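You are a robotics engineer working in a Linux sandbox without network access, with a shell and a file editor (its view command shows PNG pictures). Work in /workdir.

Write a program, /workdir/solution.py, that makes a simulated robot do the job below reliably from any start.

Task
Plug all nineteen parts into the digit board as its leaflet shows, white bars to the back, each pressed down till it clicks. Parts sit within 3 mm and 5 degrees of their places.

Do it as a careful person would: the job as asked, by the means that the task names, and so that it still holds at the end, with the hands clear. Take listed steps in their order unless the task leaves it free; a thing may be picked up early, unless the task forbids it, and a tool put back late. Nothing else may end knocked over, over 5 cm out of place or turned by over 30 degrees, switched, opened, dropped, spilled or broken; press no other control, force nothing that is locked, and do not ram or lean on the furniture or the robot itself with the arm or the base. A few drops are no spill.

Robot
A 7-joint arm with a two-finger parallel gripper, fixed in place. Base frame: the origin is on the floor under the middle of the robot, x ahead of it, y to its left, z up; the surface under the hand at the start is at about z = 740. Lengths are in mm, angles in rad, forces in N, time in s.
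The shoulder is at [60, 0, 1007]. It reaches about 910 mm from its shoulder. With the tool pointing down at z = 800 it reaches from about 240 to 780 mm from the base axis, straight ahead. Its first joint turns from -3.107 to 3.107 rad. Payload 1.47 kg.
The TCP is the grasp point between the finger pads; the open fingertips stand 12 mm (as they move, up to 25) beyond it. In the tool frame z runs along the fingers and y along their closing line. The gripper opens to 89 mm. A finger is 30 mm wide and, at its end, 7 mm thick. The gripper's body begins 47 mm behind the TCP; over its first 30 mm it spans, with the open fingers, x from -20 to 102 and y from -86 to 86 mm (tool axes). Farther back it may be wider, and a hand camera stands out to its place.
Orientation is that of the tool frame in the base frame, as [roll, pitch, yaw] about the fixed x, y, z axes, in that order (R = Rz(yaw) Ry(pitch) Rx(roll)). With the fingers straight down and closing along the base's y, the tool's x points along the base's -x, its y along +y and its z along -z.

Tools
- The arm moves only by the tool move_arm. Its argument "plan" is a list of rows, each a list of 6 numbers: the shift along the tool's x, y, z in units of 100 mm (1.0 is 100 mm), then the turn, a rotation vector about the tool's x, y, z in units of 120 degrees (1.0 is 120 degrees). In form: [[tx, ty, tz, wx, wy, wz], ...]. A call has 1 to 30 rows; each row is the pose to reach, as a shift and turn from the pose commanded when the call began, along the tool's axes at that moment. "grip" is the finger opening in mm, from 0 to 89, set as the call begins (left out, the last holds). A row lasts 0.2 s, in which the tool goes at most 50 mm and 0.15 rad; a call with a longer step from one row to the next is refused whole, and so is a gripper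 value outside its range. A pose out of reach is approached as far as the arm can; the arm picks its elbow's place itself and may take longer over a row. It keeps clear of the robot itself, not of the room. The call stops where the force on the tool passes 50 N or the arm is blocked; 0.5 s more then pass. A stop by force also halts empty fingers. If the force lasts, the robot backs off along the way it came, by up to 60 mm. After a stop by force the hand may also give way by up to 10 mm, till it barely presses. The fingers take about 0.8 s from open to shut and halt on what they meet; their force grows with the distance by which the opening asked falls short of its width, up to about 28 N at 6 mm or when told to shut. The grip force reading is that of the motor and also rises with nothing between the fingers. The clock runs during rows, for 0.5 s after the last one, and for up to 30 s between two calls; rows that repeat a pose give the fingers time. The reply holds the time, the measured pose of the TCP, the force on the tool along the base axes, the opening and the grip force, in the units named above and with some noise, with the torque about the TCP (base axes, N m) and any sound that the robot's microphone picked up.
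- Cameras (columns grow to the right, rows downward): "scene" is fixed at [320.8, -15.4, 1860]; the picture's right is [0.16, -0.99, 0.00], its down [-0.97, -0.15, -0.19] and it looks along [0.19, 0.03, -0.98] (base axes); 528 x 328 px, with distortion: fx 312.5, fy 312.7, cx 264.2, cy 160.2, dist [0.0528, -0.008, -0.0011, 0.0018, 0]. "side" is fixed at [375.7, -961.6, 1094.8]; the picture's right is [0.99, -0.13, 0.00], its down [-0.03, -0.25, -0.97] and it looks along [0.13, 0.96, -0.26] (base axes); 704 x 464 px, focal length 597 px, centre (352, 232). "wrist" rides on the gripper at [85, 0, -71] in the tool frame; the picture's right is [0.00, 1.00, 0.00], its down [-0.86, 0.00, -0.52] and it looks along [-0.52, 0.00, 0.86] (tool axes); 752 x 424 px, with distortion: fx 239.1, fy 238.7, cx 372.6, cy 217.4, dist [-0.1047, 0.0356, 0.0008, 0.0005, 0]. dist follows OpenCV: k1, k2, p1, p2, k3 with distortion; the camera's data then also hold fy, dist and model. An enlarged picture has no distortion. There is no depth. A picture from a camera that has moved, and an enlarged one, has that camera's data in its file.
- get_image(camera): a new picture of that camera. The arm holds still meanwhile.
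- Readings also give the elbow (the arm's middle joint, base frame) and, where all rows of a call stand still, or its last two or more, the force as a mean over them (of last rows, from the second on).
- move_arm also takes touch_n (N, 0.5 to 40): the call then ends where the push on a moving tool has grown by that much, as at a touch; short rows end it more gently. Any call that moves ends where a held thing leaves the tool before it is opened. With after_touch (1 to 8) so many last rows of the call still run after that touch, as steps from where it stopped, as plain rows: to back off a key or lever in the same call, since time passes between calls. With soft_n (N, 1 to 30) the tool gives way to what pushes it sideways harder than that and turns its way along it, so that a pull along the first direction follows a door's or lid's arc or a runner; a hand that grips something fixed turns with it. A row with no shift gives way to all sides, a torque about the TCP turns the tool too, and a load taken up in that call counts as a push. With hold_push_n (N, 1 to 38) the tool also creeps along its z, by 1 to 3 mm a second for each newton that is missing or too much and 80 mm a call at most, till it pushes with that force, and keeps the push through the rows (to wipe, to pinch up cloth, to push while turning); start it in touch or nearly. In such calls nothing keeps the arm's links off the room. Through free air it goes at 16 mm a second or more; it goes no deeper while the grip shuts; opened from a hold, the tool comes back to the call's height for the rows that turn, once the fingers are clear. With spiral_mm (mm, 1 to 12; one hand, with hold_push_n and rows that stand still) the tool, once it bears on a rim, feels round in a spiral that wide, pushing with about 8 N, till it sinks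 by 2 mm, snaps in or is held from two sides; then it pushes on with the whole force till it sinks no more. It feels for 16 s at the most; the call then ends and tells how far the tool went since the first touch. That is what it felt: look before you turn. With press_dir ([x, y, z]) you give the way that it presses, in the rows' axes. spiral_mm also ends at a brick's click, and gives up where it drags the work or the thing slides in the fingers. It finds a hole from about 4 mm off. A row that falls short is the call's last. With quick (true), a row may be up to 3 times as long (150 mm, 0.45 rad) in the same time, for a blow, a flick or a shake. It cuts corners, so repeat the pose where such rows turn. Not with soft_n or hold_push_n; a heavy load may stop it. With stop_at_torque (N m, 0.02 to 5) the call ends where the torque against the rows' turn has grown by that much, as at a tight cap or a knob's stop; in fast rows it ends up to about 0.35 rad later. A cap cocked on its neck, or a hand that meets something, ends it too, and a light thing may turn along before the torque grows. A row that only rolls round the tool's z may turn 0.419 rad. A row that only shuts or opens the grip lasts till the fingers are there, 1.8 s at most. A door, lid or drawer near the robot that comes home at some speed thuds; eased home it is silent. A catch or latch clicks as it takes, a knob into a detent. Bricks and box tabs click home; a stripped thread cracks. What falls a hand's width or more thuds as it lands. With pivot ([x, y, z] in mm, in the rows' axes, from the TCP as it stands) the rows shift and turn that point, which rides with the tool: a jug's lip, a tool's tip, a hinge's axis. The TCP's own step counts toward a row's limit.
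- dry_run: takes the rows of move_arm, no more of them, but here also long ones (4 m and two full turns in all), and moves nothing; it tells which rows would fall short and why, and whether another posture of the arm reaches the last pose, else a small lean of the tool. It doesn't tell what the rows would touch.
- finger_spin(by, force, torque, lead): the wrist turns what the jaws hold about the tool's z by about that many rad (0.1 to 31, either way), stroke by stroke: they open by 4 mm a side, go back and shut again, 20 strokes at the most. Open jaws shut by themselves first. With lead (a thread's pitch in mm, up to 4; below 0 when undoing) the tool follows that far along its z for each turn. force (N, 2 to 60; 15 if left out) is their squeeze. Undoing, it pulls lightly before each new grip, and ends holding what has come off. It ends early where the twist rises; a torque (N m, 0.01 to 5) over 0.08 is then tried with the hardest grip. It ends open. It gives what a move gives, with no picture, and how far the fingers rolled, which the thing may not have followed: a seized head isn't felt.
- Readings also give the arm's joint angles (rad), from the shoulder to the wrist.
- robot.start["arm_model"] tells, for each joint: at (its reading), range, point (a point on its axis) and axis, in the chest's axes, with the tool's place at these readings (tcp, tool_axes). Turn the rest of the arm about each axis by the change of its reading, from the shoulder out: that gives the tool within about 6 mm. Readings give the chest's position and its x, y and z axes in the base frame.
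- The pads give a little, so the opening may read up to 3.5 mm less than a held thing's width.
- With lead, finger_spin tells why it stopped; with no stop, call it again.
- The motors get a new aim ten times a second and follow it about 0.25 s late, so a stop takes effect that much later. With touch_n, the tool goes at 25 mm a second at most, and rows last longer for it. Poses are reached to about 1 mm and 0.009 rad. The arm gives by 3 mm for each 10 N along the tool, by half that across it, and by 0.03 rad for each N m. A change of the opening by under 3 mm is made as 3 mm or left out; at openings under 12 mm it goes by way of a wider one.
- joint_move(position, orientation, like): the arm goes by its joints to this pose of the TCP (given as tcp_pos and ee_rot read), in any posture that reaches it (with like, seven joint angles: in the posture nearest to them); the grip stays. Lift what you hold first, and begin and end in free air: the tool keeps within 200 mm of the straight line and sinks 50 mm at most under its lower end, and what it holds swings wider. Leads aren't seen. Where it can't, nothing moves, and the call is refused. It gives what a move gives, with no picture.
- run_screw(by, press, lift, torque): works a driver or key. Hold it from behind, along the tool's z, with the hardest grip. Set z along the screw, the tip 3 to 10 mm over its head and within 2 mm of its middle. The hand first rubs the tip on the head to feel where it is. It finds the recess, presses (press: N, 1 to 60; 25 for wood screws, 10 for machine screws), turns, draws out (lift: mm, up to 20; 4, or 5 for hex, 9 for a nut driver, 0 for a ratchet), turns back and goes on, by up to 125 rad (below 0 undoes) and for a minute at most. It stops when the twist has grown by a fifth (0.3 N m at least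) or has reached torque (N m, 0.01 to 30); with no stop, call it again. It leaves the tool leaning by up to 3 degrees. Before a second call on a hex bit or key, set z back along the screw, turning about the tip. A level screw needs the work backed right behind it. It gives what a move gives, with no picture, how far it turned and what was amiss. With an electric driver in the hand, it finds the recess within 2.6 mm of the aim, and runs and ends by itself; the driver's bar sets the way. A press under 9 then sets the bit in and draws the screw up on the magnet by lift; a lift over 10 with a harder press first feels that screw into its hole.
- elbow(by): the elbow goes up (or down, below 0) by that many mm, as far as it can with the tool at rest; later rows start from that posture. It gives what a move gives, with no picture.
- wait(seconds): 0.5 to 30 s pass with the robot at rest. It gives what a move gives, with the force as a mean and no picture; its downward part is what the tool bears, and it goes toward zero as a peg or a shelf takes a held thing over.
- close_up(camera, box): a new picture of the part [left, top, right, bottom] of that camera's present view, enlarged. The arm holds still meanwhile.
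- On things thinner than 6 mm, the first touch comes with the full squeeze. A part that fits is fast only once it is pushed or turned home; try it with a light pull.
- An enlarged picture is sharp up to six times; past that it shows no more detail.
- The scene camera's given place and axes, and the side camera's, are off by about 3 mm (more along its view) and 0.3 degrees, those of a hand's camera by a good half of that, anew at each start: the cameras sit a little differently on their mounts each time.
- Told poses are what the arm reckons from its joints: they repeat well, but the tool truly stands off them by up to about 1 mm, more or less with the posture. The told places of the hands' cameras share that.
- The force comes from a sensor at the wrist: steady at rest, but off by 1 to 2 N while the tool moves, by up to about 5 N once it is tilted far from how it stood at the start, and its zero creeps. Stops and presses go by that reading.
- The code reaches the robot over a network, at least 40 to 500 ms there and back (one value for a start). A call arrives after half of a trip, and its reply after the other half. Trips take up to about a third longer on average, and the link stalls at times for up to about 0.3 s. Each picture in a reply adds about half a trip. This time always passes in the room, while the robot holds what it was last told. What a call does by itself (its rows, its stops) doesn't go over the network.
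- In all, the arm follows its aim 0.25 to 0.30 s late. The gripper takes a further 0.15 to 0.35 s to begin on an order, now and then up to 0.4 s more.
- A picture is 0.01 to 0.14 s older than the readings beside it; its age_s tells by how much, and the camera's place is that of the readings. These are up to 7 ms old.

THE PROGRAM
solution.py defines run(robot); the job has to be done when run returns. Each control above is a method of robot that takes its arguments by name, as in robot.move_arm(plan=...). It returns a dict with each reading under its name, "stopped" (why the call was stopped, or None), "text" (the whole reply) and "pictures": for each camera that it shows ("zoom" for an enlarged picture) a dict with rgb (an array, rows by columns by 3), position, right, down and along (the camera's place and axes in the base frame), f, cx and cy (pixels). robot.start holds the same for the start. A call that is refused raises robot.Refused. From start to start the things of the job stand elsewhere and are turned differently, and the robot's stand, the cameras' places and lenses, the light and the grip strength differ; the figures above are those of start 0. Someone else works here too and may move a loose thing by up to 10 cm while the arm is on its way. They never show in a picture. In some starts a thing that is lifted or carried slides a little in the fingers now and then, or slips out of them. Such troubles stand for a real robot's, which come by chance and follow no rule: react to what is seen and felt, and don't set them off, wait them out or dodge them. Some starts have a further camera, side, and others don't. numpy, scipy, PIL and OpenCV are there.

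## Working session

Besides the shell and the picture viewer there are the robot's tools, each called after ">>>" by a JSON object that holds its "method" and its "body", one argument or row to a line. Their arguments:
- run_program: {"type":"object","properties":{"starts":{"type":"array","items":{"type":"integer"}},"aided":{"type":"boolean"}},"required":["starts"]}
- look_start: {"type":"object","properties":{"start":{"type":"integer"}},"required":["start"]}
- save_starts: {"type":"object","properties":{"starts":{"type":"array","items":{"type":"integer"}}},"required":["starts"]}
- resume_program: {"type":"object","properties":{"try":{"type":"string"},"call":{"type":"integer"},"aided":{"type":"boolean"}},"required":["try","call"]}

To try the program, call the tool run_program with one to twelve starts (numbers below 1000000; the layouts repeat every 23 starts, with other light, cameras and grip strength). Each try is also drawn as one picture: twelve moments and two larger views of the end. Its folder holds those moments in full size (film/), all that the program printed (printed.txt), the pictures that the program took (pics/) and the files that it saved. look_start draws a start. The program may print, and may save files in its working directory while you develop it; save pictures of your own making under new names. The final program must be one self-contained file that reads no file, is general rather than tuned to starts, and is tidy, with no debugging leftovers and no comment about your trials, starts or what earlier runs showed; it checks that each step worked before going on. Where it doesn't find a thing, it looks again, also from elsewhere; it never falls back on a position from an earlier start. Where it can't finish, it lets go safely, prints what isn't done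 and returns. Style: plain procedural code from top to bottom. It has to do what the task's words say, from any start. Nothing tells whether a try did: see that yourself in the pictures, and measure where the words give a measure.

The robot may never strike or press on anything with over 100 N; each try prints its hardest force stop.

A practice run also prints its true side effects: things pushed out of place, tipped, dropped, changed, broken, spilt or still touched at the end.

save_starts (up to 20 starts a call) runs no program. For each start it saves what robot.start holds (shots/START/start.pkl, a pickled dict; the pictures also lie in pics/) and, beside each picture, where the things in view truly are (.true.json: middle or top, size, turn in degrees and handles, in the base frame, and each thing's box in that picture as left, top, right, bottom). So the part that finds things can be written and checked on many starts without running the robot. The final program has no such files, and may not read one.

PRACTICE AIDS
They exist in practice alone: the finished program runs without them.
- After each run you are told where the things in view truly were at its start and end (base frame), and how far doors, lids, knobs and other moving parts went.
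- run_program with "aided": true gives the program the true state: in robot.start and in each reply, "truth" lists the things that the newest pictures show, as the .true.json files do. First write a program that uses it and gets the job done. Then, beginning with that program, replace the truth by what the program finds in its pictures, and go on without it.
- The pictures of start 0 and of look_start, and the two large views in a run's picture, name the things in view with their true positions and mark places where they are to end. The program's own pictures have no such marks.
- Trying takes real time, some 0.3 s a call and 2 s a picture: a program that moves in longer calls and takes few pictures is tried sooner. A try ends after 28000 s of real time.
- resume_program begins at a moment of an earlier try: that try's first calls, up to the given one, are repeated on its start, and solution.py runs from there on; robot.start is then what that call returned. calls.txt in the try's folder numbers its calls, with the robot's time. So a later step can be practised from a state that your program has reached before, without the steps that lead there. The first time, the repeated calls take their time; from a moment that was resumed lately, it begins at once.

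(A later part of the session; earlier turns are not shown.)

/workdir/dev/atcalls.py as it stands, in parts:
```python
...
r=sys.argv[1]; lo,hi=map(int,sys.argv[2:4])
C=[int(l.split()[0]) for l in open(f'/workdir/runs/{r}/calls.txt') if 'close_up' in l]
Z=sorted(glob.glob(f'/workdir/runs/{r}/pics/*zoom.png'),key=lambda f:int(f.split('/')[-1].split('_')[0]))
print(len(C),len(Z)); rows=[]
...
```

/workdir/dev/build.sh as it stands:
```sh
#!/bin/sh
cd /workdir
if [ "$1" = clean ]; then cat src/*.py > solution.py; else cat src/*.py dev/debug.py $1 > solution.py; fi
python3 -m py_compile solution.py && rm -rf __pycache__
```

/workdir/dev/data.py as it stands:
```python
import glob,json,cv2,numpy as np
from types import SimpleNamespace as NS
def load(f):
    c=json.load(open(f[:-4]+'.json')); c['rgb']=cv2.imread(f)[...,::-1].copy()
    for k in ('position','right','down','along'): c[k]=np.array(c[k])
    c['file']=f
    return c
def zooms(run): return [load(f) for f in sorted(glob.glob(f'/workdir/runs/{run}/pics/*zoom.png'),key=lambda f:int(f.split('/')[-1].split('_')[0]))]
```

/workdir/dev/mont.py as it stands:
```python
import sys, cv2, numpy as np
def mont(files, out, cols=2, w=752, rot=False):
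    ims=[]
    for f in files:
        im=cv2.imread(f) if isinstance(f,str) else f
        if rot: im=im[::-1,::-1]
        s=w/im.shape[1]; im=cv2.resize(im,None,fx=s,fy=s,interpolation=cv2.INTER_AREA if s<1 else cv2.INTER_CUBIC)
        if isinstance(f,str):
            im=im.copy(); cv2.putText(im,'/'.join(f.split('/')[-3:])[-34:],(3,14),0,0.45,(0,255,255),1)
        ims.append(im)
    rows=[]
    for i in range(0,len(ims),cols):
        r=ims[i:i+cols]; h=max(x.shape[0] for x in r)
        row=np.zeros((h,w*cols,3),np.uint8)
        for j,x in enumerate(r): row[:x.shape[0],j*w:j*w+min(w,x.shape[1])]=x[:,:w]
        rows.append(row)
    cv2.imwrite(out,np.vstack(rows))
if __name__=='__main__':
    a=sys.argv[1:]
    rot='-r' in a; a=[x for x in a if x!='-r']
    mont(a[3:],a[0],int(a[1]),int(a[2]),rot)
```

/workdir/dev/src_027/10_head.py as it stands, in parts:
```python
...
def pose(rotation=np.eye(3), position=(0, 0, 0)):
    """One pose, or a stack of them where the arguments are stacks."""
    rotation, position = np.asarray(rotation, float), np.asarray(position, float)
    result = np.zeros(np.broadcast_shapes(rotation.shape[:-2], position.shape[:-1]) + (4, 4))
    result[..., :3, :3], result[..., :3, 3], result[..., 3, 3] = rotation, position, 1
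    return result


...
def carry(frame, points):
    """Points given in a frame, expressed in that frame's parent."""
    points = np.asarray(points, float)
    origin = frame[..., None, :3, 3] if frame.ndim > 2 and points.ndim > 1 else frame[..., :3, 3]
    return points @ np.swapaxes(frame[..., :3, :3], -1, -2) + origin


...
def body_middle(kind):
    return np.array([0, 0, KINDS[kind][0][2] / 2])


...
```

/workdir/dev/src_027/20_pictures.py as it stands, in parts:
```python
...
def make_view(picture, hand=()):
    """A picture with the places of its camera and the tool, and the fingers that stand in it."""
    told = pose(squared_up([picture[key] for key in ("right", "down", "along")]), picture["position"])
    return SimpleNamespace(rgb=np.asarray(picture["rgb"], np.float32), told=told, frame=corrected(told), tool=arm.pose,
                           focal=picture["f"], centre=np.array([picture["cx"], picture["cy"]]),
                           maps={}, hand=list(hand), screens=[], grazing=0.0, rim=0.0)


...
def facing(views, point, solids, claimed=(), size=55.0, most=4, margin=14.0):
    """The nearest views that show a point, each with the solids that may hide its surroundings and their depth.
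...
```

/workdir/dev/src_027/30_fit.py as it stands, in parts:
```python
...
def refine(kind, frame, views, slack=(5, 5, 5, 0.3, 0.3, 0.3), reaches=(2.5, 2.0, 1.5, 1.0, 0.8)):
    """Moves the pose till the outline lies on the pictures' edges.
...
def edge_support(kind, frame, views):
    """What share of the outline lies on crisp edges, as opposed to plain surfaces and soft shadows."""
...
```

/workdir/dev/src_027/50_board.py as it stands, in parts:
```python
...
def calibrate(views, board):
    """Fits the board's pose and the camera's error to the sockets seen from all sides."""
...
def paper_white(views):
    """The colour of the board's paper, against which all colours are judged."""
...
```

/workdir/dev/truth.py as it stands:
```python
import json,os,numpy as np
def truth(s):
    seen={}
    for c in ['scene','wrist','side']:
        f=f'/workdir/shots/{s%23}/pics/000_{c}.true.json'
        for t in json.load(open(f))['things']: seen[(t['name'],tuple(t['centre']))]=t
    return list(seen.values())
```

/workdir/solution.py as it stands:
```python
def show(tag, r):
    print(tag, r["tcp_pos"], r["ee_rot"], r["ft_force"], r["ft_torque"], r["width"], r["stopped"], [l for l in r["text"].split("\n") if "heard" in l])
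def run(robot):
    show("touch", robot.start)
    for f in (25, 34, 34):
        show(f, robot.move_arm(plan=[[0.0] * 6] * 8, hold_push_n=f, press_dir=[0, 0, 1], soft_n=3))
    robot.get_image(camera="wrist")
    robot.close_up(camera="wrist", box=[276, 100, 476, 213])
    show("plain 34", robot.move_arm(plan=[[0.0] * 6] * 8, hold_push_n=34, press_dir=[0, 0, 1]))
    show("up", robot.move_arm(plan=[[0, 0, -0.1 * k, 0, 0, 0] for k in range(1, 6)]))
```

```bash
cd /workdir && sh dev/build.sh clean && cat > dev/h10.py <<'EOF'
from lib import *
r='028_start61'
C=[int(l.split()[0]) for l in open(f'/workdir/runs/{r}/calls.txt') if 'close_up' in l]
Z=sorted(glob.glob(f'/workdir/runs/{r}/pics/*zoom.png'),key=lambda f:int(f.split('/')[-1].split('_')[0]))
arm.camera_error=np.eye(4)
vars(bench).update(table=740,leaflets=[],racks=[],plugged=[],parts=[],clutter=[])
V=[make_view(load(z)) for z in Z[:20]]
calibrate(V,pose(position=(590,-40,764))); bench.white=paper_white(V[:6]); print(bench.board[:3,3],arm.camera_error[:3,3])
for cs in ((575,577),(588,590),tuple(C[-2:])):
    W=[make_view(load(Z[C.index(c)])) for c in cs]
    for x in (63,21,-21,-63):
        seat=bench.board@pose(position=(x,84,0))
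        near=facing(W,carry(seat,body_middle('green')),[])
        if len(near)<2: continue
        f=refine('green',seat,near); f=refine('green',f,near); d=np.linalg.inv(seat)@f
        print(cs,x,d[:3,3],np.degrees(Rotation.from_matrix(d[:3,:3]).as_rotvec()),round(edge_support('green',f,near),2))
EOF
OMP_NUM_THREADS=1 python3 dev/h10.py; grep -h -B6 -A3 '^   press.*False' runs/02[357]_start*/printed.txt | cut -c1-160 | head -80
```

```text
[591.74 -38.83 764.37] [-2.93  1.63 -1.66]
(575, 577) 21 [-0.27  0.04 -0.37] [-1.39 -1.02  0.35] 0.9
(575, 577) -21 [-0.09  0.26  0.31] [-0.42 -1.23  0.51] 0.86
(588, 590) 21 [0.11 0.08 1.26] [ 0.09 -1.44  0.34] 0.91
(588, 590) -21 [0.15 0.   1.08] [-0.19 -1.36  0.66] 0.8
(588, 590) -63 [ 2.05  0.21 -1.34] [  0.07 -10.12   0.06] 0.56
(877, 879) 63 [-0.7  -0.32 -0.53] [-1.38  3.06 -0.45] 0.85
(877, 879) 21 [ 0.8   0.43 -1.04] [ 0.17 -2.18 -0.33] 0.83
(877, 879) -21 [ 0.3  -0.37  0.43] [ 0.21 -0.87  0.73] 0.92
(877, 879) -63 [ 0.5  -0.97  0.97] [-1.36 -1.68 -0.56] 0.89
  close d28 2v beige [ 754. -504.  747.] q2.08 -> [ 753.2 -503.2  752.9] q1.93 up[0.95 0.32 0.03]
  close d29 3v beige [ 753. -503.  753.] q1.93 -> [ 755.3 -502.6  745.2] q1.85 up[-1.    0.05  0.05]
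  close d30 4v beige [ 755. -503.  745.] q1.85 -> [ 755.3 -502.6  745.6] q2.00 up[-1.    0.04 -0.  ]
  plan d31 stage cost 14.5 (8.2) w44 o52.0 lean 42/40 over 99.0 [341. -41. 747.]
  dragplan cost 27.4 way [-22. -13.   0.] lean 38
   touch 2.5 off [ 0.45 -0.87  2.87] [0.0, -1.0, 1.3]
   press 4 -34.3 [1.2, -0.8, 3.7] 0.0 False
   SHORT [ 725.65 -511.2   835.51] [725.0, -510.5, 830.9] [0.5, -1.5, 0.3] [-0.668, 1.162, 0.009, 0.902, 0.197, 0.426, 1.274] ["joints allow a turn about the to
  close d32 2v beige [ 734. -515.  746.] q2.00 -> [ 736.  -513.5  747.1] q2.18 up[-1.  0. -0.]
  plan d33 stage cost 14.6 (7.4) w44 o52.0 lean 40/40 over 99.0 [341. -41. 747.]
--
  survey d1 14 2 2 8 dis2.1 dec2.1 bei2.2 bei2.0 bei2.1 bei2.2 bei2.2 bei2.0 bei1.9 gre2.2 gre2.1 gre2.2 gre2.2 blu2.2 blu2.1 blu2.1 blu2.2 red2.0 bla2.0 bla1.1
== display [   0. -118.] t=51.3 call 40 pic 20 wall 187
  close d2 2v display [ 863. -351.  764.] q2.14 -> [ 862.4 -351.5  764.5] q2.13 up[-0. -0.  1.]
  plan d3 plug cost 27.5 (27.0) w44 o49.0 lean 55/55 over 0.0 
  dragplan cost 22.5 way [-13. -22.   0.] lean 50
   touch 2.5 off [-0.02 -0.3   3.35] [0.7, 0.2, 1.4]
   press 4 802.3 [1.4, 0.3, 4.2] 0.0 False
  close d4 2v display [ 850. -374.  764.] q2.13 -> [ 849.8 -372.1  763.1] q2.20 up[-0.03 -0.    1.  ]
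  plan d5 plug cost 4.2 (3.7) w44 o53.0 lean 48/50 over 0.0 
  held d6 [-0.76 -0.53  1.15] [ 0.02 -0.02 -0.16] [1.54 1.54] w 43.9 sockets [-0.53 -0.52]
--
   SHORT [ 675.5 -136.6  859.7] [671.1, -135.9, 840.7] [0.6, 0.6, 0.3] [-0.218, 0.667, -0.002, 1.463, 0.002, 1.028, -0.216] ["joints allow a turn about the tool
== beige [ 56. -46.] t=299.4 call 160 pic 41 wall 556
  close d18 2v beige [ 726. -263.  748.] q2.18 -> [ 726.4 -263.1  748. ] q2.15 up[-1. -0. -0.]
  plan d19 stage cost 13.7 (8.1) w44 o52.0 lean 0/0 over 99.0 [376. 187. 748.]
  dragplan cost 15.7 way [25.  0.  0.] lean 12
   touch 2.5 off [0.16 0.41 3.02] [0.2, 0.5, 0.8]
   press 4 -30.8 [-0.5, -0.4, 4.1] 0.0 False
  close d20 2v beige [ 774. -383.  748.] q2.17 -> [ 773.2 -382.9  748. ] q2.18 up[-1. -0.  0.]
  plan d21 stage cost 12.7 (7.0) w43 o51.0 lean 35/35 over 99.0 [373. 127. 748.]
   touch 3 off [ 0.27 -0.09 -0.3 ] [0.8, 0.5, 0.4]
--
   SHORT [ 645.2 -186.3  859.7] [640.0, -184.4, 839.3] [-0.2, 0.0, -0.5] [-0.307, 0.607, 0.0, 1.567, 0.002, 0.983, -0.307] ["joints allow a turn about the tool'
== beige [ 28. -46.] t=662.4 call 302 pic 89 wall 1126
  close d35 2v beige [ 697. -322.  746.] q2.02 -> [ 696.5 -321.6  745.7] q2.07 up[-1.    0.05 -0.02]
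  plan d36 stage cost 13.8 (8.2) w39 o47.0 lean 3/1 over 99.0 [ 390. -222.  746.]
  dragplan cost 17.6 way [45.  0.  0.] lean 25
   touch 2.5 off [0.15 0.22 4.55] [-0.8, 0.3, 0.2]
   press 4 -26.7 [-1.6, -0.2, 3.4] 0.0 False
  close d37 2v beige [ 761. -372.  746.] q2.05 -> [ 761.1 -372.2  746. ] q2.12 up[-1. -0. -0.]
  plan d38 stage cost 8.2 (2.3) w32 o41.0 lean 50/50 over 22.5 [ 394. -223.  746.]
   touch 3 off [-0.32  0.15  0.6 ] [-0.4, 1.1, -0.7]
--
   SHORT [569.1 -56.3 858.5] [563.6, -55.7, 842.0] [0.2, 0.0, -0.9] [-0.091, 0.291, -0.019, 2.049, 0.005, 0.815, -0.117] ["joints allow a turn about the tool's 
== green [-63.  84.] t=1382.3 call 652 pic 149 wall 2141
  close d81 2v green [ 818. -395.  748.] q2.20 -> [ 817.4 -394.8  748. ] q2.11 up[-1. -0.  0.]
  plan d82 stage cost 15.4 (8.9) w41 o49.0 lean 55/55 over 99.0 [ 381. -323.  748.]
  dragplan cost 24.6 way [-45.   0.   0.] lean 50
   touch 2.5 off [0.58 0.45 3.63] [-0.7, 0.5, 0.2]
   press 4 -30.7 [-0.6, 1.6, 4.5] 0.0 False
   SHORT [ 760.8  -387.3   831.96] [760.2, -387.2, 826.4] [-0.9, 0.3, -0.9] [-0.482, 0.983, -0.03, 1.414, 0.003, -0.124, 1.602] ["joints allow a turn about the 
  close d83 2v green [ 773. -395.  748.] q2.11 -> [ 773.  -395.1  748. ] q2.25 up[-1. -0. -0.]
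  plan d84 stage cost 13.5 (5.8) w43 o51.0 lean 40/40 over 99.0 [ 397. -317.  748.]
--
   SHORT [ 646.3 -135.2  860.5] [640.7, -133.7, 840.2] [0.0, -0.1, 0.1] [-0.23, 0.562, 0.005, 1.635, -0.005, 0.958, -0.222] ["joints allow a turn about the tool
== beige [ 28. -46.] t=339.1 call 191 pic 46 wall 624
  close d22 2v beige [ 817. -384.  748.] q2.10 -> [ 816.8 -384.1  747.6] q2.16 up[-1.  0.  0.]
  plan d23 stage cost 14.7 (8.8) w42 o50.0 lean 55/55 over 99.0 [ 348. -322.  748.]
  dragplan cost 24.2 way [-39.  22.   0.] lean 38
   touch 2.5 off [-0.5   0.18  1.78] [-0.7, 0.5, 1.4]
   press 4 -33.9 [0.7, 0.0, 3.9] 0.0 False
  close d24 2v beige [ 703. -462.  748.] q2.14 -> [ 703.  -462.7  747.6] q2.18 up[-1. -0.  0.]
  plan d25 stage cost 7.3 (1.5) w32 o41.0 lean 35/35 over 17.6 [ 351. -324.  748.]
  close d26 2v beige [ 644. -507.  748.] q2.07 -> [ 644.2 -506.9  747.6] q2.15 up[-1.  0.  0.]
--
  close d55 2v beige [ 780. -362.  748.] q2.14 -> [ 779.5 -362.2  747.6] q2.18 up[-1.  0.  0.]
  plan d56 stage cost 13.0 (6.9) w42 o50.0 lean 55/55 over 99.0 [ 397. -266.  748.]
  close d57 2v beige [ 595. -270.  765.] q2.05 -> [ 595.5 -270.8  764.9] q2.16 up[0.63 0.59 0.5 ]
  plan d58 stage cost 43.1 (32.8) w40 o48.0 lean 18/30 over 99.0 [357.  38. 757.]
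  dragplan cost 20.0 way [-140.    0.    0.] lean 0
   touch 2.5 off [ 0.05 -0.54  3.33] [-0.3, -0.2, 0.6]
   press 4 -26.4 [0.0, -0.2, 0.4] 0.0 False
Trying again with the beige part: the hand didn't get where it was sent.
  close d59 2v beige [ 387. -270.  748.] q2.05 -> [ 387.1 -270.3  747.6] q2.13 up[-1.  0.  0.]
  plan d60 plug cost 3.3 (1.9) w32 o41.0 lean 45/45 over 6.7 
--
   SHORT [ 674.2 -136.9  858.7] [669.3, -135.6, 840.0] [0.3, -0.4, 0.6] [-0.222, 0.66, 0.002, 1.477, 0.003, 1.021, -0.222] ["joints allow a turn about the tool'
== beige [ 56. -46.] t=345.5 call 179 pic 44 wall 538
  close d20 2v beige [ 799. -343.  746.] q2.17 -> [ 798.  -343.1  746.2] q2.22 up[-1. -0. -0.]
```

```bash
cd /workdir && sh dev/build.sh dev/extra.py && tail -3 solution.py
```

```text
    except _Over: print('OVER BUDGET')
    finally: print('END',len(bench.plugged),_N,{k:round(v) for k,v in _T.items()},'wall',_time.time()-_W,'rss',__import__('resource').getrusage(0).ru_maxrss//1024)
_BUDGET['pics']=450
```

>>> {"method": "run_program", "body": {
  "starts": [61,64,51,53,54,59],
  "aided": false
}}

```text
start 61: the program ran to its end; ended at 1663 s after 985 calls; force stops 0; side effects: none; picture: runs/030_start61/film.png
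truly, at the start (base frame, mm): decoder block middle [374.0, 82.0, 760.0], turned 8.0 degrees; display block middle [730.0, -382.0, 761.0], turned 39.0 degrees; beige resistor block middle [382.0, -27.0, 747.0], turned -40.0 degrees; beige resistor block middle [405.0, -126.0, 747.0], turned -89.0 degrees; beige resistor block middle [390.0, -409.0, 747.0], turned 72.0 degrees; beige resistor block middle [505.0, -435.0, 747.0], turned 124.0 degrees; beige resistor block middle [400.0, -335.0, 747.0], turned -133.0 degrees; beige resistor block middle [821.0, -297.0, 747.0], turned 10.0 degrees; beige resistor block middle [304.0, -153.0, 747.0], turned -139.0 degrees; green button block middle [773.0, 211.0, 749.0], turned -21.0 degrees; blue resistor block middle [764.0, 296.0, 747.0], turned 102.0 degrees; green button block middle [307.0, 117.0, 749.0], turned 113.0 degrees; blue resistor block middle [626.0, 300.0, 747.0], turned 100.0 degrees; green button block middle [532.0, 307.0, 749.0], turned 178.0 degrees; blue resistor block middle [413.0, 174.0, 747.0], turned 100.0 degrees; green button block middle [523.0, -222.0, 762.0], turned 94.0 degrees
truly, at the end (base frame, mm): decoder block middle [590.0, -18.0, 771.0], turned -90.0 degrees; display block middle [590.0, -158.0, 771.0], turned -90.0 degrees; beige resistor block middle [562.0, -86.0, 769.0], turned 90.0 degrees; beige resistor block middle [590.0, -86.0, 769.0], turned 90.0 degrees; beige resistor block middle [674.0, -86.0, 769.0], turned 90.0 degrees; beige resistor block middle [646.0, -86.0, 769.0], turned 91.0 degrees; beige resistor block middle [506.0, -86.0, 769.0], turned 90.0 degrees; beige resistor block middle [618.0, -86.0, 769.0], turned 91.0 degrees; beige resistor block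 middle [534.0, -86.0, 769.0], turned 90.0 degrees; green button block middle [527.0, 44.0, 770.0], turned 90.0 degrees; blue resistor block middle [569.0, 98.0, 769.0], turned 90.0 degrees; green button block middle [611.0, 44.0, 770.0], turned 90.0 degrees; blue resistor block middle [527.0, 98.0, 769.0], turned 90.0 degrees; green button block middle [569.0, 44.0, 770.0], turned 90.0 degrees; blue resistor block middle [611.0, 98.0, 769.0], turned 89.0 degrees; green button block middle [653.0, 44.0, 770.0], turned -90.0 degrees
rs again, or is held from two sides; the commanded pose i [503.1, 96.5, 792.4] [-1.4, 1.1, 1.8]
   spiral 8 -9.8 [-1.4, 1.1, 1.8] 32.1 False
  held d111 [ 0.02 -0.11 -0.3 ] [-0.   -0.   -0.05] w 32.1 sockets [0. 0.]
   touch 2.5 off [0.58 0.18 5.64] [-1.0, 0.5, 1.0]
   press 25 0.3 [-4.4, -1.1, 25.0] 20.4 True
   SHORT [527.4  99.2 860.3] [523.1, 98.7, 843.8] [-0.3, 0.1, 0.3] [0.204, 0.192, 0.005, 2.183, 0.0, 0.78, 0.209] ["joints allow a turn about the tool's z of: [2.967, -3.316]"]
== red [72. 22.] t=1526.1 call 865 pic 188 wall 1925
  close d112 2v red [ 602. -421.  746.] q2.13 -> [ 601.5 -421.1  745.7] q2.13 up[-1.  0.  0.]
  plan d113 plug cost 4.8 (2.3) w30 o39.0 lean 35/55 
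  held d114 [-0.65  0.51 -0.58] [ 0.04  0.54 -0.18] w 30.0 sockets [-0.61 -2.06]
  held d115 [ 0.12  0.3  -0.13] [-0.01  0.28 -0.03] w 30.0 sockets [0. 0.]
   touch 2.5 off [-0.18 -0.41  5.74] [-0.5, 0.4, 0.8]
   press 25 0.3 [-3.4, 0.1, 23.8] 20.9 True
   SHORT [662.4 -16.9 861. ] [657.7, -17.3, 842.3] [-0.6, 0.5, 0.1] [-0.051, 0.564, 0.026, 1.63, -0.014, 0.958, -0.019] ["joints allow a turn about the tool's z of: [3.491, -3.491]"]
== black [-72.  22.] t=1572.3 call 894 pic 193 wall 1975
  close d116 2v black [ 453. -180.  750.] q2.05 -> [ 453.  -179.9  750.1] q2.13 up[-0.96 -0.28 -0.  ]
  plan d117 stage cost 12.6 (5.0) w30 o39.0 lean 29/25 [ 376. -165.  746.]
   touch 3 off [-0.14 -0.32  0.85] [-0.3, 0.3, 0.2]
  close d118 2v black [ 375. -177.  747.] q2.05 -> [ 375.6 -174.2  745.7] q2.23 up[-1.  0. -0.]
  plan d119 plug cost 5.0 (2.0) w30 o39.0 lean 45/45 
   REFUSED it found no way there; nothing moved [494. -17. 849.] [-0.08  0.08 -0.02  2.9  -0.12 -0.63  0.03] from [457.   9. 892.] [ 0.   -0.32 -0.02  2.73  0.54  0.42 -0.1 ]
  trace [494. -17. 849.]
  held d120 [ 1.11  0.75 -0.12] [-0.03  0.    0.18] w 30.0 sockets [0. 0.]
  held d121 [ 0.21 -0.09 -0.25] [-0.   -0.   -0.07] w 30.0 sockets [0. 0.]
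   touch 2.5 off [-0.38 -0.21  5.64] [-0.4, 0.1, 0.4]
   press 25 0.2 [-3.2, 0.9, 24.4] 20.9 True
   SHORT [517.6 -17.2 862.3] [512.9, -16.4, 846.5] [-0.2, 0.8, 0.2] [-0.012, 0.127, -0.021, 2.258, -0.007, 0.768, -0.031] ["joints allow a turn about the tool's z of: [3.142, -2.967]"]
== check 19
END 19 {'calls': 744, 'pics': 203, 'n': 121, 't': 1661.6, 'seated': np.float64(810.6654913299071)} {'viewpoints': 10, 'travel': 18, 'photograph': 4, 'find_board': 2, 'read_survey': 87, 'read_close_ups': 39, 'plan_move': 136, 'measure_held': 10, 'plan_drag': 4} wall 2080.576757669449 rss 551

start 64: the program ran to its end; ended at 1434 s after 885 calls; force stops 0; side effects: none; picture: runs/030_start64/film.png
truly, at the start (base frame, mm): decoder block middle [415.0, 304.0, 760.0], turned 0.0 degrees; display block middle [735.0, 45.0, 760.0], turned -92.0 degrees; beige resistor block middle [741.0, 184.0, 747.0], turned -104.0 degrees; beige resistor block middle [535.0, -262.0, 747.0], turned 110.0 degrees; beige resistor block middle [708.0, -296.0, 747.0], turned -145.0 degrees; beige resistor block middle [806.0, -166.0, 747.0], turned 130.0 degrees; beige resistor block middle [428.0, 60.0, 747.0], turned -72.0 degrees; beige resistor block middle [407.0, -194.0, 747.0], turned 46.0 degrees; beige resistor block middle [326.0, 41.0, 747.0], turned -60.0 degrees; green button block middle [527.0, 455.0, 749.0], turned 54.0 degrees; blue resistor block middle [541.0, 293.0, 761.0], turned 83.0 degrees; green button block middle [406.0, 433.0, 749.0], turned -11.0 degrees; blue resistor block middle [760.0, 359.0, 747.0], turned 16.0 degrees; green button block middle [659.0, 466.0, 749.0], turned -153.0 degrees; blue resistor block middle [596.0, 487.0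, 747.0], turned 6.0 degrees; green button block middle [440.0, -20.0, 751.0], turned 160.0 degrees
truly, at the end (base frame, mm): decoder block middle [590.0, 132.0, 771.0], turned -90.0 degrees; display block middle [590.0, -8.0, 771.0], turned -90.0 degrees; beige resistor block middle [674.0, 64.0, 769.0], turned 91.0 degrees; beige resistor block middle [562.0, 64.0, 769.0], turned 91.0 degrees; beige resistor block middle [534.0, 64.0, 769.0], turned 90.0 degrees; beige resistor block middle [618.0, 64.0, 769.0], turned 90.0 degrees; beige resistor block middle [646.0, 64.0, 769.0], turned 90.0 degrees; beige resistor block middle [590.0, 64.0, 769.0], turned 91.0 degrees; beige resistor block middle [506.0, 64.0, 769.0], turned 90.0 degrees; green button block middle [611.0, 194.0, 770.0], turned 90.0 degrees; blue resistor block middle [653.0, 248.0, 769.0], turned -90.0 degrees; green button block middle [653.0, 194.0, 770.0], turned 90.0 degrees; blue resistor block middle [569.0, 248.0, 769.0], turned 91.0 degrees; green button block middle [527.0, 194.0, 770.0], turned 90.0 degrees; blue resistor block middle [611.0, 248.0, 769.0], turned 89.0 degrees; green button block middle [569.0, 194.0, 770.0], turned 90.0 degrees
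e [380.  -1. 747.] q2.20 -> [380.   -0.8 747.2] q2.22 up[-1. -0. -0.]
  plan d91 plug cost 2.9 (1.7) w32 o41.0 lean 30/60 
   REFUSED it found no way there; nothing moved [503. 247. 845.] [ 0.93  0.54  0.    2.46  1.01 -0.97 -0.14] from [440.  41. 864.] [ 0.15 -0.2   0.    2.61 -0.21  0.62 -0.47]
  trace [503. 247. 845.]
  held d92 [ 0.13 -0.63  0.52] [-0.07  1.02  0.18] w 31.9 sockets [0.01 0.47]
  held d93 [-0.41  0.07  0.27] [ 0.07  0.54 -0.15] w 31.9 sockets [0. 0.]
   touch 2.5 off [0.43 0.16 5.2 ] [0.3, 0.2, 1.7]
   press 25 -0.2 [-2.8, -1.3, 24.3] 19.9 True
   SHORT [527.9 247.3 860.4] [523.8, 245.3, 843.8] [0.1, 0.0, 1.1] [0.49, 0.337, -0.003, 1.977, 0.0, 0.836, 0.494] ["joints allow a turn about the tool's z of: [3.142, -4.189]"]
== red [72. 22.] t=1283.2 call 768 pic 165 wall 1622
  close d94 2v red [748. 101. 746.] q2.23 -> [748.3 100.5 746.2] q2.23 up[ 1. -0. -0.]
  plan d95 stage cost 12.0 (6.0) w45 o53.0 lean 10/10 [390.  28. 746.]
   touch 3 off [ 0.64 -0.04  0.31] [0.2, -0.1, 0.5]
  close d96 2v red [391.  17. 747.] q2.05 -> [390.6  16.6 746.2] q2.15 up[1. 0. 0.]
  plan d97 plug cost 3.4 (2.1) w30 o39.0 lean 45/45 
  held d98 [-0.38  0.6   0.24] [0.   0.   0.08] w 30.0 sockets [0. 0.]
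  held d99 [-0.06 -0.1   0.15] [-0.03  0.   -0.17] w 30.0 sockets [0. 0.]
   touch 2.5 off [0.38 0.03 5.3 ] [-0.2, 0.4, 1.1]
   press 25 -0.3 [-3.4, -0.2, 24.6] 20.7 True
   SHORT [663.5 131.1 860.9] [659.0, 130.4, 842.5] [0.1, -0.2, 0.5] [0.213, 0.616, 0.002, 1.543, 0.002, 0.995, 0.216] ["joints allow a turn about the tool's z of: [3.316, -3.665]"]
== black [-72.  22.] t=1370.5 call 815 pic 173 wall 1723
  close d100 2v black [739. -45. 746.] q1.87 -> [738.5 -44.7 747.5] q2.15 up[0.99 0.13 0.02]
  plan d101 plug cost 5.7 (3.9) w30 o39.0 lean 35/55 
  held d102 [ 0.1   0.71 -0.21] [ 0.32 -1.12  1.21] w 30.0 sockets [-0.06  0.2 ]
  held d103 [-0.11  0.03 -0.11] [ 0.01 -0.29  0.1 ] w 30.0 sockets [0. 0.]
   touch 2.5 off [-0.02  0.65  5.4 ] [0.0, -0.3, 1.1]
   press 25 -0.1 [-4.1, -0.6, 25.1] 20.7 True
   SHORT [518.9 132.3 861.1] [513.7, 130.7, 846.0] [0.2, -0.4, 0.5] [0.229, 0.187, 0.054, 2.183, -0.017, 0.787, 0.3] ["joints allow a turn about the tool's z of: [2.793, -3.491]"]
== check 19
END 19 {'calls': 669, 'pics': 180, 'n': 103, 't': 1434.2, 'seated': np.float64(811.2123752413354)} {'viewpoints': 9, 'travel': 16, 'photograph': 4, 'find_board': 3, 'read_survey': 68, 'read_close_ups': 27, 'plan_move': 130, 'measure_held': 10} wall 1799.7095608711243 rss 551

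start 51: the program ran to its end; ended at 1686 s after 919 calls; force stops 0; side effects: none; picture: runs/030_start51/film.png
truly, at the start (base frame, mm): decoder block middle [427.0, 197.0, 760.0], turned 14.0 degrees; display block middle [721.0, -517.0, 760.0], turned 55.0 degrees; beige resistor block middle [426.0, -55.0, 747.0], turned 17.0 degrees; beige resistor block middle [361.0, -167.0, 747.0], turned 91.0 degrees; beige resistor block middle [420.0, -247.0, 747.0], turned -72.0 degrees; beige resistor block middle [757.0, -373.0, 747.0], turned 106.0 degrees; beige resistor block middle [312.0, -496.0, 747.0], turned -154.0 degrees; beige resistor block middle [742.0, -276.0, 748.0], turned -138.0 degrees; beige resistor block middle [703.0, -322.0, 747.0], turned -88.0 degrees; green button block middle [743.0, 17.0, 749.0], turned -58.0 degrees; blue resistor block middle [514.0, 228.0, 747.0], turned -89.0 degrees; green button block middle [734.0, -47.0, 749.0], turned 144.0 degrees; blue resistor block middle [567.0, 42.0, 753.0], turned 180.0 degrees; green button block middle [384.0, 86.0, 749.0], turned 13.0 degrees; blue resistor block middle [625.0, 220.0, 747.0], turned 24.0 degrees; green button block middle [818.0, -398.0, 749.0], turned 176.0 degrees
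truly, at the end (base frame, mm): decoder block middle [590.0, -118.0, 771.0], turned -90.0 degrees; display block middle [590.0, -258.0, 771.0], turned -90.0 degrees; beige resistor block middle [674.0, -186.0, 769.0], turned 90.0 degrees; beige resistor block middle [534.0, -186.0, 769.0], turned 90.0 degrees; beige resistor block middle [590.0, -186.0, 769.0], turned 90.0 degrees; beige resistor block middle [506.0, -186.0, 769.0], turned 90.0 degrees; beige resistor block middle [646.0, -186.0, 769.0], turned 90.0 degrees; beige resistor block middle [618.0, -186.0, 769.0], turned -90.0 degrees; beige resistor block middle [562.0, -186.0, 769.0], turned 90.0 degrees; green button block middle [611.0, -56.0, 770.0], turned 89.0 degrees; blue resistor block middle [569.0, -2.0, 769.0], turned 90.0 degrees; green button block middle [653.0, -56.0, 770.0], turned 90.0 degrees; blue resistor block middle [653.0, -2.0, 769.0], turned -90.0 degrees; green button block middle [569.0, -56.0, 770.0], turned 89.0 degrees; blue resistor block middle [527.0, -2.0, 769.0], turned 90.0 degrees; green button block middle [527.0, -56.0, 770.0], turned 90.0 degrees
757 pic 156 wall 1667
  close d95 2v blue [644. 331. 754.] q1.05 -> None
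   REFUSED it found no way there; nothing moved [ 281. -118. 1002.] [-0.49 -0.9   0.    2.66 -0.    1.29  0.  ] from [ 337. -348. 1002.] [-0.85 -0.16 -0.03  2.13 -0.05  1.1   0.56]
  trace [ 281. -118. 1002.]
  survey d96 14 2 2 7 red2.1 bla2.0 blu2.1 bla1.3 bla1.1
  close d97 2v blue [ 390. -217.  747.] q2.12 -> [ 390.5 -217.1  746.8] q2.22 up[-1.  0.  0.]
  plan d98 plug cost 4.1 (1.6) w32 o41.0 lean 30/60 
  held d99 [-0.1  -0.04  0.02] [ 0.02  1.06 -0.05] w 32.0 sockets [-0.39 -0.18]
  held d100 [-0.07 -0.06  0.3 ] [-0.    0.68  0.  ] w 32.0 sockets [0. 0.]
   touch 2.5 off [0.02 0.03 5.54] [-0.4, 0.3, 1.0]
   press 25 0.2 [-3.3, -0.3, 25.3] 20.4 True
   SHORT [527.5  -1.5 860.3] [523.0, -1.8, 844.4] [-0.1, 0.2, 0.5] [-0.021, 0.159, 0.017, 2.225, -0.003, 0.77, 0.002] ["joints allow a turn about the tool's z of: [3.142, -3.142]"]
== red [72. 22.] t=1574.1 call 818 pic 177 wall 1805
  close d101 2v red [ 410. -122.  746.] q2.11 -> [ 410.4 -122.   745.8] q2.22 up[-1.  0. -0.]
  plan d102 plug cost 3.3 (2.0) w30 o39.0 lean 45/45 
  held d103 [ 0.29 -0.17  0.23] [ 0.03 -0.   -0.29] w 30.0 sockets [0. 0.]
  held d104 [-0.07 -0.1   0.1 ] [-0.   -0.    0.06] w 30.0 sockets [0. 0.]
   touch 2.5 off [0.57 0.71 5.34] [-0.5, 0.5, 1.0]
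   press 25 0.1 [-2.6, 1.3, 23.5] 20.8 True
   SHORT [ 662.9 -117.   862.1] [657.6, -116.4, 842.5] [-0.3, 0.5, 0.3] [-0.195, 0.6, 0.003, 1.567, -0.003, 0.984, -0.185] ["joints allow a turn about the tool's z of: [3.665, -3.316]"]
== black [-72.  22.] t=1625.2 call 847 pic 182 wall 1854
  close d105 2v black [ 617. -489.  746.] q2.00 -> [ 616.5 -489.1  745.8] q2.17 up[-1.  0.  0.]
  plan d106 plug cost 4.2 (2.3) w30 o39.0 lean 35/55 
  held d107 [-0.06 -0.32  0.16] [-0.04  0.09  0.21] w 30.0 sockets [-0.34 -0.38]
  held d108 [ 0.09 -0.08 -0.03] [-0.03  0.04  0.18] w 30.0 sockets [0. 0.]
   touch 2.5 off [0.07 0.62 5.54] [-0.3, 0.5, 1.1]
   press 25 0.2 [-3.9, 1.4, 23.6] 20.8 True
   SHORT [ 518.4 -116.9  862.3] [514.3, -115.7, 846.7] [-0.3, 0.2, 0.3] [-0.281, 0.169, 0.033, 2.204, -0.01, 0.775, -0.237] ["joints allow a turn about the tool's z of: [3.316, -2.793]"]
== check 19
END 19 {'calls': 692, 'pics': 189, 'n': 108, 't': 1685.2, 'seated': np.float64(810.7693002979179)} {'viewpoints': 10, 'travel': 17, 'photograph': 4, 'find_board': 2, 'read_survey': 82, 'read_close_ups': 22, 'plan_move': 135, 'measure_held': 10, 'plan_drag': 4} wall 1920.4382486343384 rss 566

start 53: the program ran to its end; ended at 1633 s after 887 calls; force stops 0; side effects: none; picture: runs/030_start53/film.png
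truly, at the start (base frame, mm): decoder block middle [624.0, 265.0, 760.0], turned -11.0 degrees; display block middle [569.0, -490.0, 760.0], turned -42.0 degrees; beige resistor block middle [321.0, 25.0, 747.0], turned -87.0 degrees; beige resistor block middle [346.0, -355.0, 747.0], turned 108.0 degrees; beige resistor block middle [730.0, -100.0, 747.0], turned -134.0 degrees; beige resistor block middle [645.0, -502.0, 747.0], turned -9.0 degrees; beige resistor block middle [818.0, -379.0, 747.0], turned -9.0 degrees; beige resistor block middle [701.0, -459.0, 747.0], turned 36.0 degrees; beige resistor block middle [748.0, -305.0, 747.0], turned -26.0 degrees; green button block middle [730.0, 79.0, 749.0], turned 157.0 degrees; blue resistor block middle [629.0, 91.0, 757.0], turned 83.0 degrees; green button block middle [516.0, 276.0, 749.0], turned 163.0 degrees; blue resistor block middle [315.0, 195.0, 747.0], turned 151.0 degrees; green button block middle [684.0, 257.0, 749.0], turned -113.0 degrees; blue resistor block middle [358.0, 267.0, 747.0], turned -26.0 degrees; green button block middle [356.0, -53.0, 749.0], turned -92.0 degrees
truly, at the end (base frame, mm): decoder block middle [590.0, -68.0, 771.0], turned -90.0 degrees; display block middle [590.0, -208.0, 771.0], turned -90.0 degrees; beige resistor block middle [618.0, -136.0, 769.0], turned 90.0 degrees; beige resistor block middle [674.0, -136.0, 769.0], turned 90.0 degrees; beige resistor block middle [506.0, -136.0, 769.0], turned 90.0 degrees; beige resistor block middle [590.0, -136.0, 769.0], turned 90.0 degrees; beige resistor block middle [534.0, -136.0, 769.0], turned 90.0 degrees; beige resistor block middle [646.0, -136.0, 769.0], turned 90.0 degrees; beige resistor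 block middle [562.0, -136.0, 769.0], turned 90.0 degrees; green button block middle [527.0, -6.0, 770.0], turned -90.0 degrees; blue resistor block middle [527.0, 48.0, 769.0], turned 90.0 degrees; green button block middle [611.0, -6.0, 770.0], turned 90.0 degrees; blue resistor block middle [569.0, 48.0, 769.0], turned 90.0 degrees; green button block middle [569.0, -6.0, 770.0], turned 89.0 degrees; blue resistor block middle [611.0, 48.0, 769.0], turned 90.0 degrees; green button block middle [653.0, -6.0, 770.0], turned 90.0 degrees
.  48. 845.] [ 0.23  0.31  0.01  2.87  0.23 -1.    0.01] from [450. 247. 901.] [ 0.47 -0.15  0.09  2.59 -0.25  0.27 -0.25]
  trace [502.  48. 845.]
  held d94 [ 0.06 -0.31  0.23] [-0.01  0.01  0.02] w 32.0 sockets [0. 0.]
  held d95 [-0.22  0.25  0.13] [-0.02  0.    0.05] w 32.0 sockets [0. 0.]
   touch 2.5 off [0.37 0.1  5.74] [-1.0, 1.0, 1.2]
   press 25 0.6 [-4.4, 0.6, 24.2] 20.7 True
   SHORT [526.8  48.1 859.7] [522.2, 47.6, 843.7] [-0.9, 1.0, 0.3] [0.161, 0.168, -0.058, 2.218, 0.005, 0.77, 0.101] ["joints allow a turn about the tool's z of: [2.967, -3.142]"]
== red [72. 22.] t=1471.4 call 770 pic 157 wall 1692
  close d96 2v red [ 430. -106.  745.] q2.27 -> [ 430.2 -106.3  745. ] q2.16 up[-1. -0.  0.]
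  plan d97 stage cost 6.4 (0.7) w30 o39.0 lean 0/0 [388. -96. 745.]
  close d98 2v red [ 390. -107.  745.] q2.05 -> [ 389.7 -107.4  745. ] q2.23 up[-1.  0.  0.]
  plan d99 plug cost 3.2 (2.0) w30 o39.0 lean 45/45 
  held d100 [-0.5  -0.32 -0.13] [ 0.03 -0.   -0.24] w 29.9 sockets [0. 0.]
  held d101 [ 0.35 -0.16  0.03] [ 0.01 -0.   -0.05] w 29.9 sockets [0. 0.]
   touch 2.5 off [-0.07 -0.45  5.54] [-0.4, 1.0, 0.9]
   press 25 0.0 [-3.9, 1.5, 23.8] 20.7 True
   SHORT [661.8 -68.5 860. ] [657.6, -67.6, 841.7] [-0.6, 1.1, 0.5] [-0.113, 0.576, 0.002, 1.611, 0.002, 0.965, -0.117] ["joints allow a turn about the tool's z of: [3.665, -3.491]"]
== black [-72.  22.] t=1555.5 call 817 pic 165 wall 1783
  close d102 2v black [ 565. -271.  765.] q1.94 -> [ 564.7 -270.8  765.1] q1.86 up[0.18 0.26 0.95]
  close d103 3v black [ 565. -271.  765.] q1.86 -> [ 564.6 -271.   765.5] q1.98 up[0.18 0.26 0.95]
  close d104 4v black [ 565. -271.  766.] q1.98 -> [ 564.6 -271.1  765.6] q1.97 up[0.18 0.27 0.95]
  plan d105 plug cost 1.0 (1.0) w12 o21.0 lean 19/0 
  held d106 [-0.37 -0.35 -0.23] [-0.55  0.01 -0.02] w 11.9 sockets [0. 0.]
  held d107 [0.33 0.03 0.09] [-0.28 -0.5   0.53] w 11.9 sockets [0. 0.]
   touch 2.5 off [-0.17  0.4   5.74] [-0.6, 1.0, 1.0]
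   press 25 0.3 [-3.0, 2.0, 23.7] 19.7 True
   SHORT [517.3 -67.6 861.7] [512.0, -67.1, 845.9] [-0.6, 1.0, 0.3] [-0.14, 0.138, -0.009, 2.25, 0.002, 0.763, -0.147] ["joints allow a turn about the tool's z of: [3.316, -2.967]"]
== check 19
END 19 {'calls': 679, 'pics': 174, 'n': 107, 't': 1632.6, 'seated': np.float64(809.9715891663667)} {'viewpoints': 9, 'travel': 16, 'photograph': 4, 'find_board': 3, 'read_survey': 55, 'read_close_ups': 30, 'plan_move': 145, 'measure_held': 10, 'plan_drag': 5} wall 1868.1755437850952 rss 596

start 54: the program ran to its end; ended at 1486 s after 859 calls; force stops 0; side effects: none; picture: runs/030_start54/film.png
truly, at the start (base frame, mm): decoder block middle [335.0, 317.0, 760.0], turned 50.0 degrees; display block middle [375.0, -258.0, 760.0], turned -132.0 degrees; beige resistor block middle [644.0, 373.0, 747.0], turned 91.0 degrees; beige resistor block middle [652.0, -364.0, 747.0], turned 88.0 degrees; beige resistor block middle [583.0, -172.0, 751.0], turned -180.0 degrees; beige resistor block middle [824.0, -243.0, 747.0], turned 92.0 degrees; beige resistor block middle [752.0, -131.0, 747.0], turned 43.0 degrees; beige resistor block middle [521.0, -171.0, 751.0], turned -180.0 degrees; beige resistor block middle [725.0, -27.0, 747.0], turned -98.0 degrees; green button block middle [457.0, 155.0, 754.0], turned 0.0 degrees; blue resistor block middle [454.0, 100.0, 747.0], turned 36.0 degrees; green button block middle [578.0, 366.0, 749.0], turned 168.0 degrees; blue resistor block middle [447.0, -6.0, 747.0], turned 166.0 degrees; green button block middle [324.0, 192.0, 749.0], turned 27.0 degrees; blue resistor block middle [747.0, 57.0, 747.0], turned -33.0 degrees; green button block middle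 [826.0, -307.0, 749.0], turned 126.0 degrees
truly, at the end (base frame, mm): decoder block middle [590.0, 32.0, 771.0], turned -90.0 degrees; display block middle [590.0, -108.0, 771.0], turned -90.0 degrees; beige resistor block middle [674.0, -36.0, 769.0], turned 90.0 degrees; beige resistor block middle [506.0, -36.0, 769.0], turned 90.0 degrees; beige resistor block middle [618.0, -36.0, 769.0], turned 91.0 degrees; beige resistor block middle [646.0, -36.0, 769.0], turned 90.0 degrees; beige resistor block middle [590.0, -36.0, 769.0], turned 90.0 degrees; beige resistor block middle [562.0, -36.0, 769.0], turned -89.0 degrees; beige resistor block middle [534.0, -36.0, 769.0], turned 90.0 degrees; green button block middle [527.0, 94.0, 770.0], turned 90.0 degrees; blue resistor block middle [527.0, 148.0, 769.0], turned 89.0 degrees; green button block middle [611.0, 94.0, 770.0], turned 90.0 degrees; blue resistor block middle [653.0, 148.0, 769.0], turned 90.0 degrees; green button block middle [653.0, 94.0, 770.0], turned 90.0 degrees; blue resistor block middle [569.0, 148.0, 769.0], turned 90.0 degrees; green button block middle [569.0, 94.0, 770.0], turned 90.0 degrees
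3 -0.44  0.05] [ 0.01 -0.   -0.03] w 31.9 sockets [0. 0.]
   touch 2.5 off [-0.11 -0.08  5.53] [0.8, 0.0, 0.7]
   press 25 0.0 [-2.6, -1.4, 24.7] 20.4 True
   SHORT [569.6 147.9 859.2] [564.7, 146.7, 843.3] [1.1, 0.2, -0.3] [0.281, 0.34, 0.002, 1.976, 0.0, 0.834, 0.286] ["joints allow a turn about the tool's z of: [3.316, -4.014]"]
== blue [-63. 138.] t=1336.5 call 738 pic 141 wall 1607
  close d93 2v blue [375. 147. 748.] q2.05 -> [374.9 146.4 747.2] q2.22 up[-1. -0. -0.]
  plan d94 plug cost 2.8 (1.7) w32 o41.0 lean 35/55 
  held d95 [-0.01 -0.45  0.51] [-0.    0.09 -0.01] w 31.9 sockets [-0.48 -0.25]
  held d96 [ 0.24 -0.14 -0.4 ] [-0.    0.06 -0.03] w 31.9 sockets [0. 0.]
   touch 2.5 off [-0.31 -0.11  5.43] [0.6, -0.1, 1.0]
   press 25 -0.1 [-3.0, -1.6, 24.7] 20.8 True
   SHORT [527.4 148.1 859.1] [523.0, 146.4, 844.1] [0.4, 0.0, 0.2] [0.323, 0.227, -0.016, 2.133, 0.002, 0.798, 0.305] ["joints allow a turn about the tool's z of: [2.793, -3.491]"]
== red [72. 22.] t=1382.8 call 767 pic 146 wall 1653
  close d97 2v red [ 341. -338.  746.] q2.08 -> [ 341.6 -338.1  746.2] q2.20 up[-1. -0. -0.]
  plan d98 plug cost 3.4 (2.3) w30 o39.0 lean 45/45 
  held d99 [0.15 0.22 0.3 ] [ 0.01 -0.   -0.15] w 30.0 sockets [0. 0.]
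  held d100 [ 0.06 -0.43  0.22] [ 0.01 -0.   -0.06] w 30.0 sockets [0. 0.]
   touch 2.5 off [-0.01 -0.1   5.43] [0.4, 0.2, 0.7]
   press 25 0.0 [-3.9, 0.3, 25.5] 20.8 True
   SHORT [662.7  32.  861.2] [657.1, 31.7, 842.6] [0.3, -0.5, 0.1] [0.056, 0.564, -0.003, 1.63, -0.002, 0.956, 0.056] ["joints allow a turn about the tool's z of: [3.491, -3.665]"]
== black [-72.  22.] t=1431.2 call 796 pic 151 wall 1701
  close d101 2v black [345.  50. 746.] q2.00 -> [345.7  50.1 746.2] q2.20 up[-1.  0.  0.]
  plan d102 plug cost 5.1 (2.1) w30 o39.0 lean 45/45 
  held d103 [ 0.21 -0.47  0.09] [ 0.01 -0.   -0.07] w 30.0 sockets [0. 0.]
  held d104 [0.2  0.09 0.16] [ 0.01 -0.   -0.03] w 30.0 sockets [0. 0.]
   touch 2.5 off [0.19 0.48 5.43] [0.5, 0.0, 0.7]
   press 25 -0.1 [-1.8, -0.1, 22.6] 20.4 True
   SHORT [518.9  32.  861.1] [513.7, 31.9, 847.1] [1.2, 0.3, 0.3] [0.129, 0.131, -0.059, 2.253, 0.009, 0.77, 0.066] ["joints allow a turn about the tool's z of: [2.967, -3.142]"]
== check 19
END 19 {'calls': 672, 'pics': 158, 'n': 104, 't': 1486.0, 'seated': np.float64(811.1762725946356)} {'viewpoints': 7, 'travel': 15, 'photograph': 4, 'find_board': 3, 'read_survey': 35, 'read_close_ups': 18, 'plan_move': 141, 'measure_held': 10} wall 1761.7098965644836 rss 537

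start 59: the program ran to its end; ended at 1525 s after 801 calls; force stops 0; side effects: none; picture: runs/030_start59/film.png
truly, at the start (base frame, mm): decoder block middle [735.0, 73.0, 760.0], turned 23.0 degrees; display block middle [683.0, -278.0, 766.0], turned -90.0 degrees; beige resistor block middle [518.0, 371.0, 747.0], turned -79.0 degrees; beige resistor block middle [486.0, -362.0, 747.0], turned -106.0 degrees; beige resistor block middle [625.0, -170.0, 759.0], turned -35.0 degrees; beige resistor block middle [445.0, -360.0, 747.0], turned -118.0 degrees; beige resistor block middle [747.0, -203.0, 747.0], turned -10.0 degrees; beige resistor block middle [818.0, -278.0, 747.0], turned -12.0 degrees; beige resistor block middle [723.0, -121.0, 752.0], turned -172.0 degrees; green button block middle [346.0, 92.0, 749.0], turned 27.0 degrees; blue resistor block middle [574.0, 192.0, 751.0], turned 0.0 degrees; green button block middle [426.0, -9.0, 749.0], turned -76.0 degrees; blue resistor block middle [362.0, 155.0, 747.0], turned -9.0 degrees; green button block middle [596.0, 379.0, 749.0], turned 62.0 degrees; blue resistor block middle [798.0, 262.0, 747.0], turned -136.0 degrees; green button block middle [735.0, -61.0, 749.0], turned -73.0 degrees
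truly, at the end (base frame, mm): decoder block middle [590.0, 32.0, 771.0], turned -90.0 degrees; display block middle [590.0, -108.0, 771.0], turned -90.0 degrees; beige resistor block middle [618.0, -36.0, 769.0], turned 90.0 degrees; beige resistor block middle [674.0, -36.0, 769.0], turned 90.0 degrees; beige resistor block middle [506.0, -36.0, 769.0], turned -90.0 degrees; beige resistor block middle [646.0, -36.0, 769.0], turned 90.0 degrees; beige resistor block middle [590.0, -36.0, 769.0], turned 90.0 degrees; beige resistor block middle [534.0, -36.0, 769.0], turned 90.0 degrees; beige resistor block middle [562.0, -36.0, 769.0], turned 90.0 degrees; green button block middle [653.0, 94.0, 770.0], turned 90.0 degrees; blue resistor block middle [653.0, 148.0, 769.0], turned 90.0 degrees; green button block middle [527.0, 94.0, 770.0], turned -89.0 degrees; blue resistor block middle [569.0, 148.0, 769.0], turned 91.0 degrees; green button block middle [569.0, 94.0, 770.0], turned 90.0 degrees; blue resistor block middle [527.0, 148.0, 769.0], turned 89.0 degrees; green button block middle [611.0, 94.0, 770.0], turned 90.0 degrees
2.9] [0.9, 0.1, 0.6] [0.283, 0.344, 0.002, 1.97, -0.002, 0.84, 0.286] ["joints allow a turn about the tool's z of: [3.316, -4.014]"]
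== blue [-63. 138.] t=1345.6 call 674 pic 140 wall 1526
  close d85 2v blue [358. 312. 747.] q2.05 -> [358.  311.9 746.7] q2.20 up[-1. -0. -0.]
  plan d86 plug cost 2.8 (1.6) w32 o41.0 lean 35/55 
  held d87 [-1.18 -0.43 -0.97] [ 0.01  1.88 -0.03] w 32.0 sockets [-0.15 -0.48]
  held d88 [-0.23  0.43 -0.5 ] [-0.02  1.45  0.07] w 32.0 sockets [0. 0.]
   touch 2.5 off [0.13 0.15 5.7 ] [0.7, -0.2, 0.8]
   press 25 0.4 [-2.9, -0.3, 24.9] 20.5 True
   SHORT [526.4 148.7 860.4] [521.9, 147.6, 844.5] [0.7, 0.2, 0.4] [0.326, 0.22, -0.017, 2.143, 0.003, 0.785, 0.309] ["joints allow a turn about the tool's z of: [2.793, -3.491]"]
== red [72. 22.] t=1397.5 call 703 pic 145 wall 1575
  close d89 2v red [ 629. -350.  746.] q2.17 -> [ 628.7 -349.7  745.7] q2.21 up[-1. -0.  0.]
  plan d90 plug cost 5.7 (3.2) w30 o39.0 lean 35/55 
  held d91 [-1.45 -0.   -0.91] [ 0.01  1.87 -0.03] w 29.9 sockets [-0.08 -0.32]
  held d92 [-0.26  0.28 -0.82] [-0.04  0.7   0.06] w 29.9 sockets [0. 0.]
   touch 2.5 off [0.21 0.21 5.8 ] [0.9, 0.1, 1.2]
   press 25 0.4 [-4.7, -0.2, 25.9] 20.5 True
   SHORT [661.6  32.9 862.5] [656.8, 32.3, 843.2] [0.6, -0.1, 0.4] [0.061, 0.564, -0.007, 1.627, 0.002, 0.963, 0.051] ["joints allow a turn about the tool's z of: [3.491, -3.665]"]
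== black [-72.  22.] t=1459.9 call 732 pic 150 wall 1638
  close d93 2v black [ 333. -144.  746.] q1.88 -> [ 332.8 -144.6  745.7] q2.10 up[1. 0. 0.]
  plan d94 plug cost 5.1 (2.1) w30 o39.0 lean 45/45 
   REFUSED it found no way there; nothing moved [493.  33. 848.] [ 0.2   0.08 -0.03  2.9   0.2  -0.63 -0.04] from [432.   3. 857.] [-0.01 -0.31 -0.05  2.84 -1.38  0.22 -0.69]
  trace [493.  33. 848.]
  held d95 [ 1.    0.05 -0.42] [0.02 0.   0.12] w 29.9 sockets [0. 0.]
  held d96 [-0.48 -0.24 -0.24] [ 0.   -0.   -0.02] w 29.9 sockets [0. 0.]
   touch 2.5 off [-0.49 -0.24  5.7 ] [0.5, -0.4, 1.5]
   press 25 0.2 [-1.8, -0.2, 24.2] 20.5 True
   SHORT [518.   32.6 860.9] [513.4, 31.7, 847.2] [0.5, -0.1, 0.6] [0.082, 0.131, -0.01, 2.255, -0.002, 0.77, 0.07] ["joints allow a turn about the tool's z of: [2.967, -3.142]"]
== check 19
END 19 {'calls': 609, 'pics': 157, 'n': 96, 't': 1522.9, 'seated': np.float64(810.7055599432882)} {'viewpoints': 7, 'travel': 14, 'photograph': 3, 'find_board': 3, 'read_survey': 53, 'read_close_ups': 18, 'plan_move': 112, 'measure_held': 9} wall 1699.8171303272247 rss 581
```

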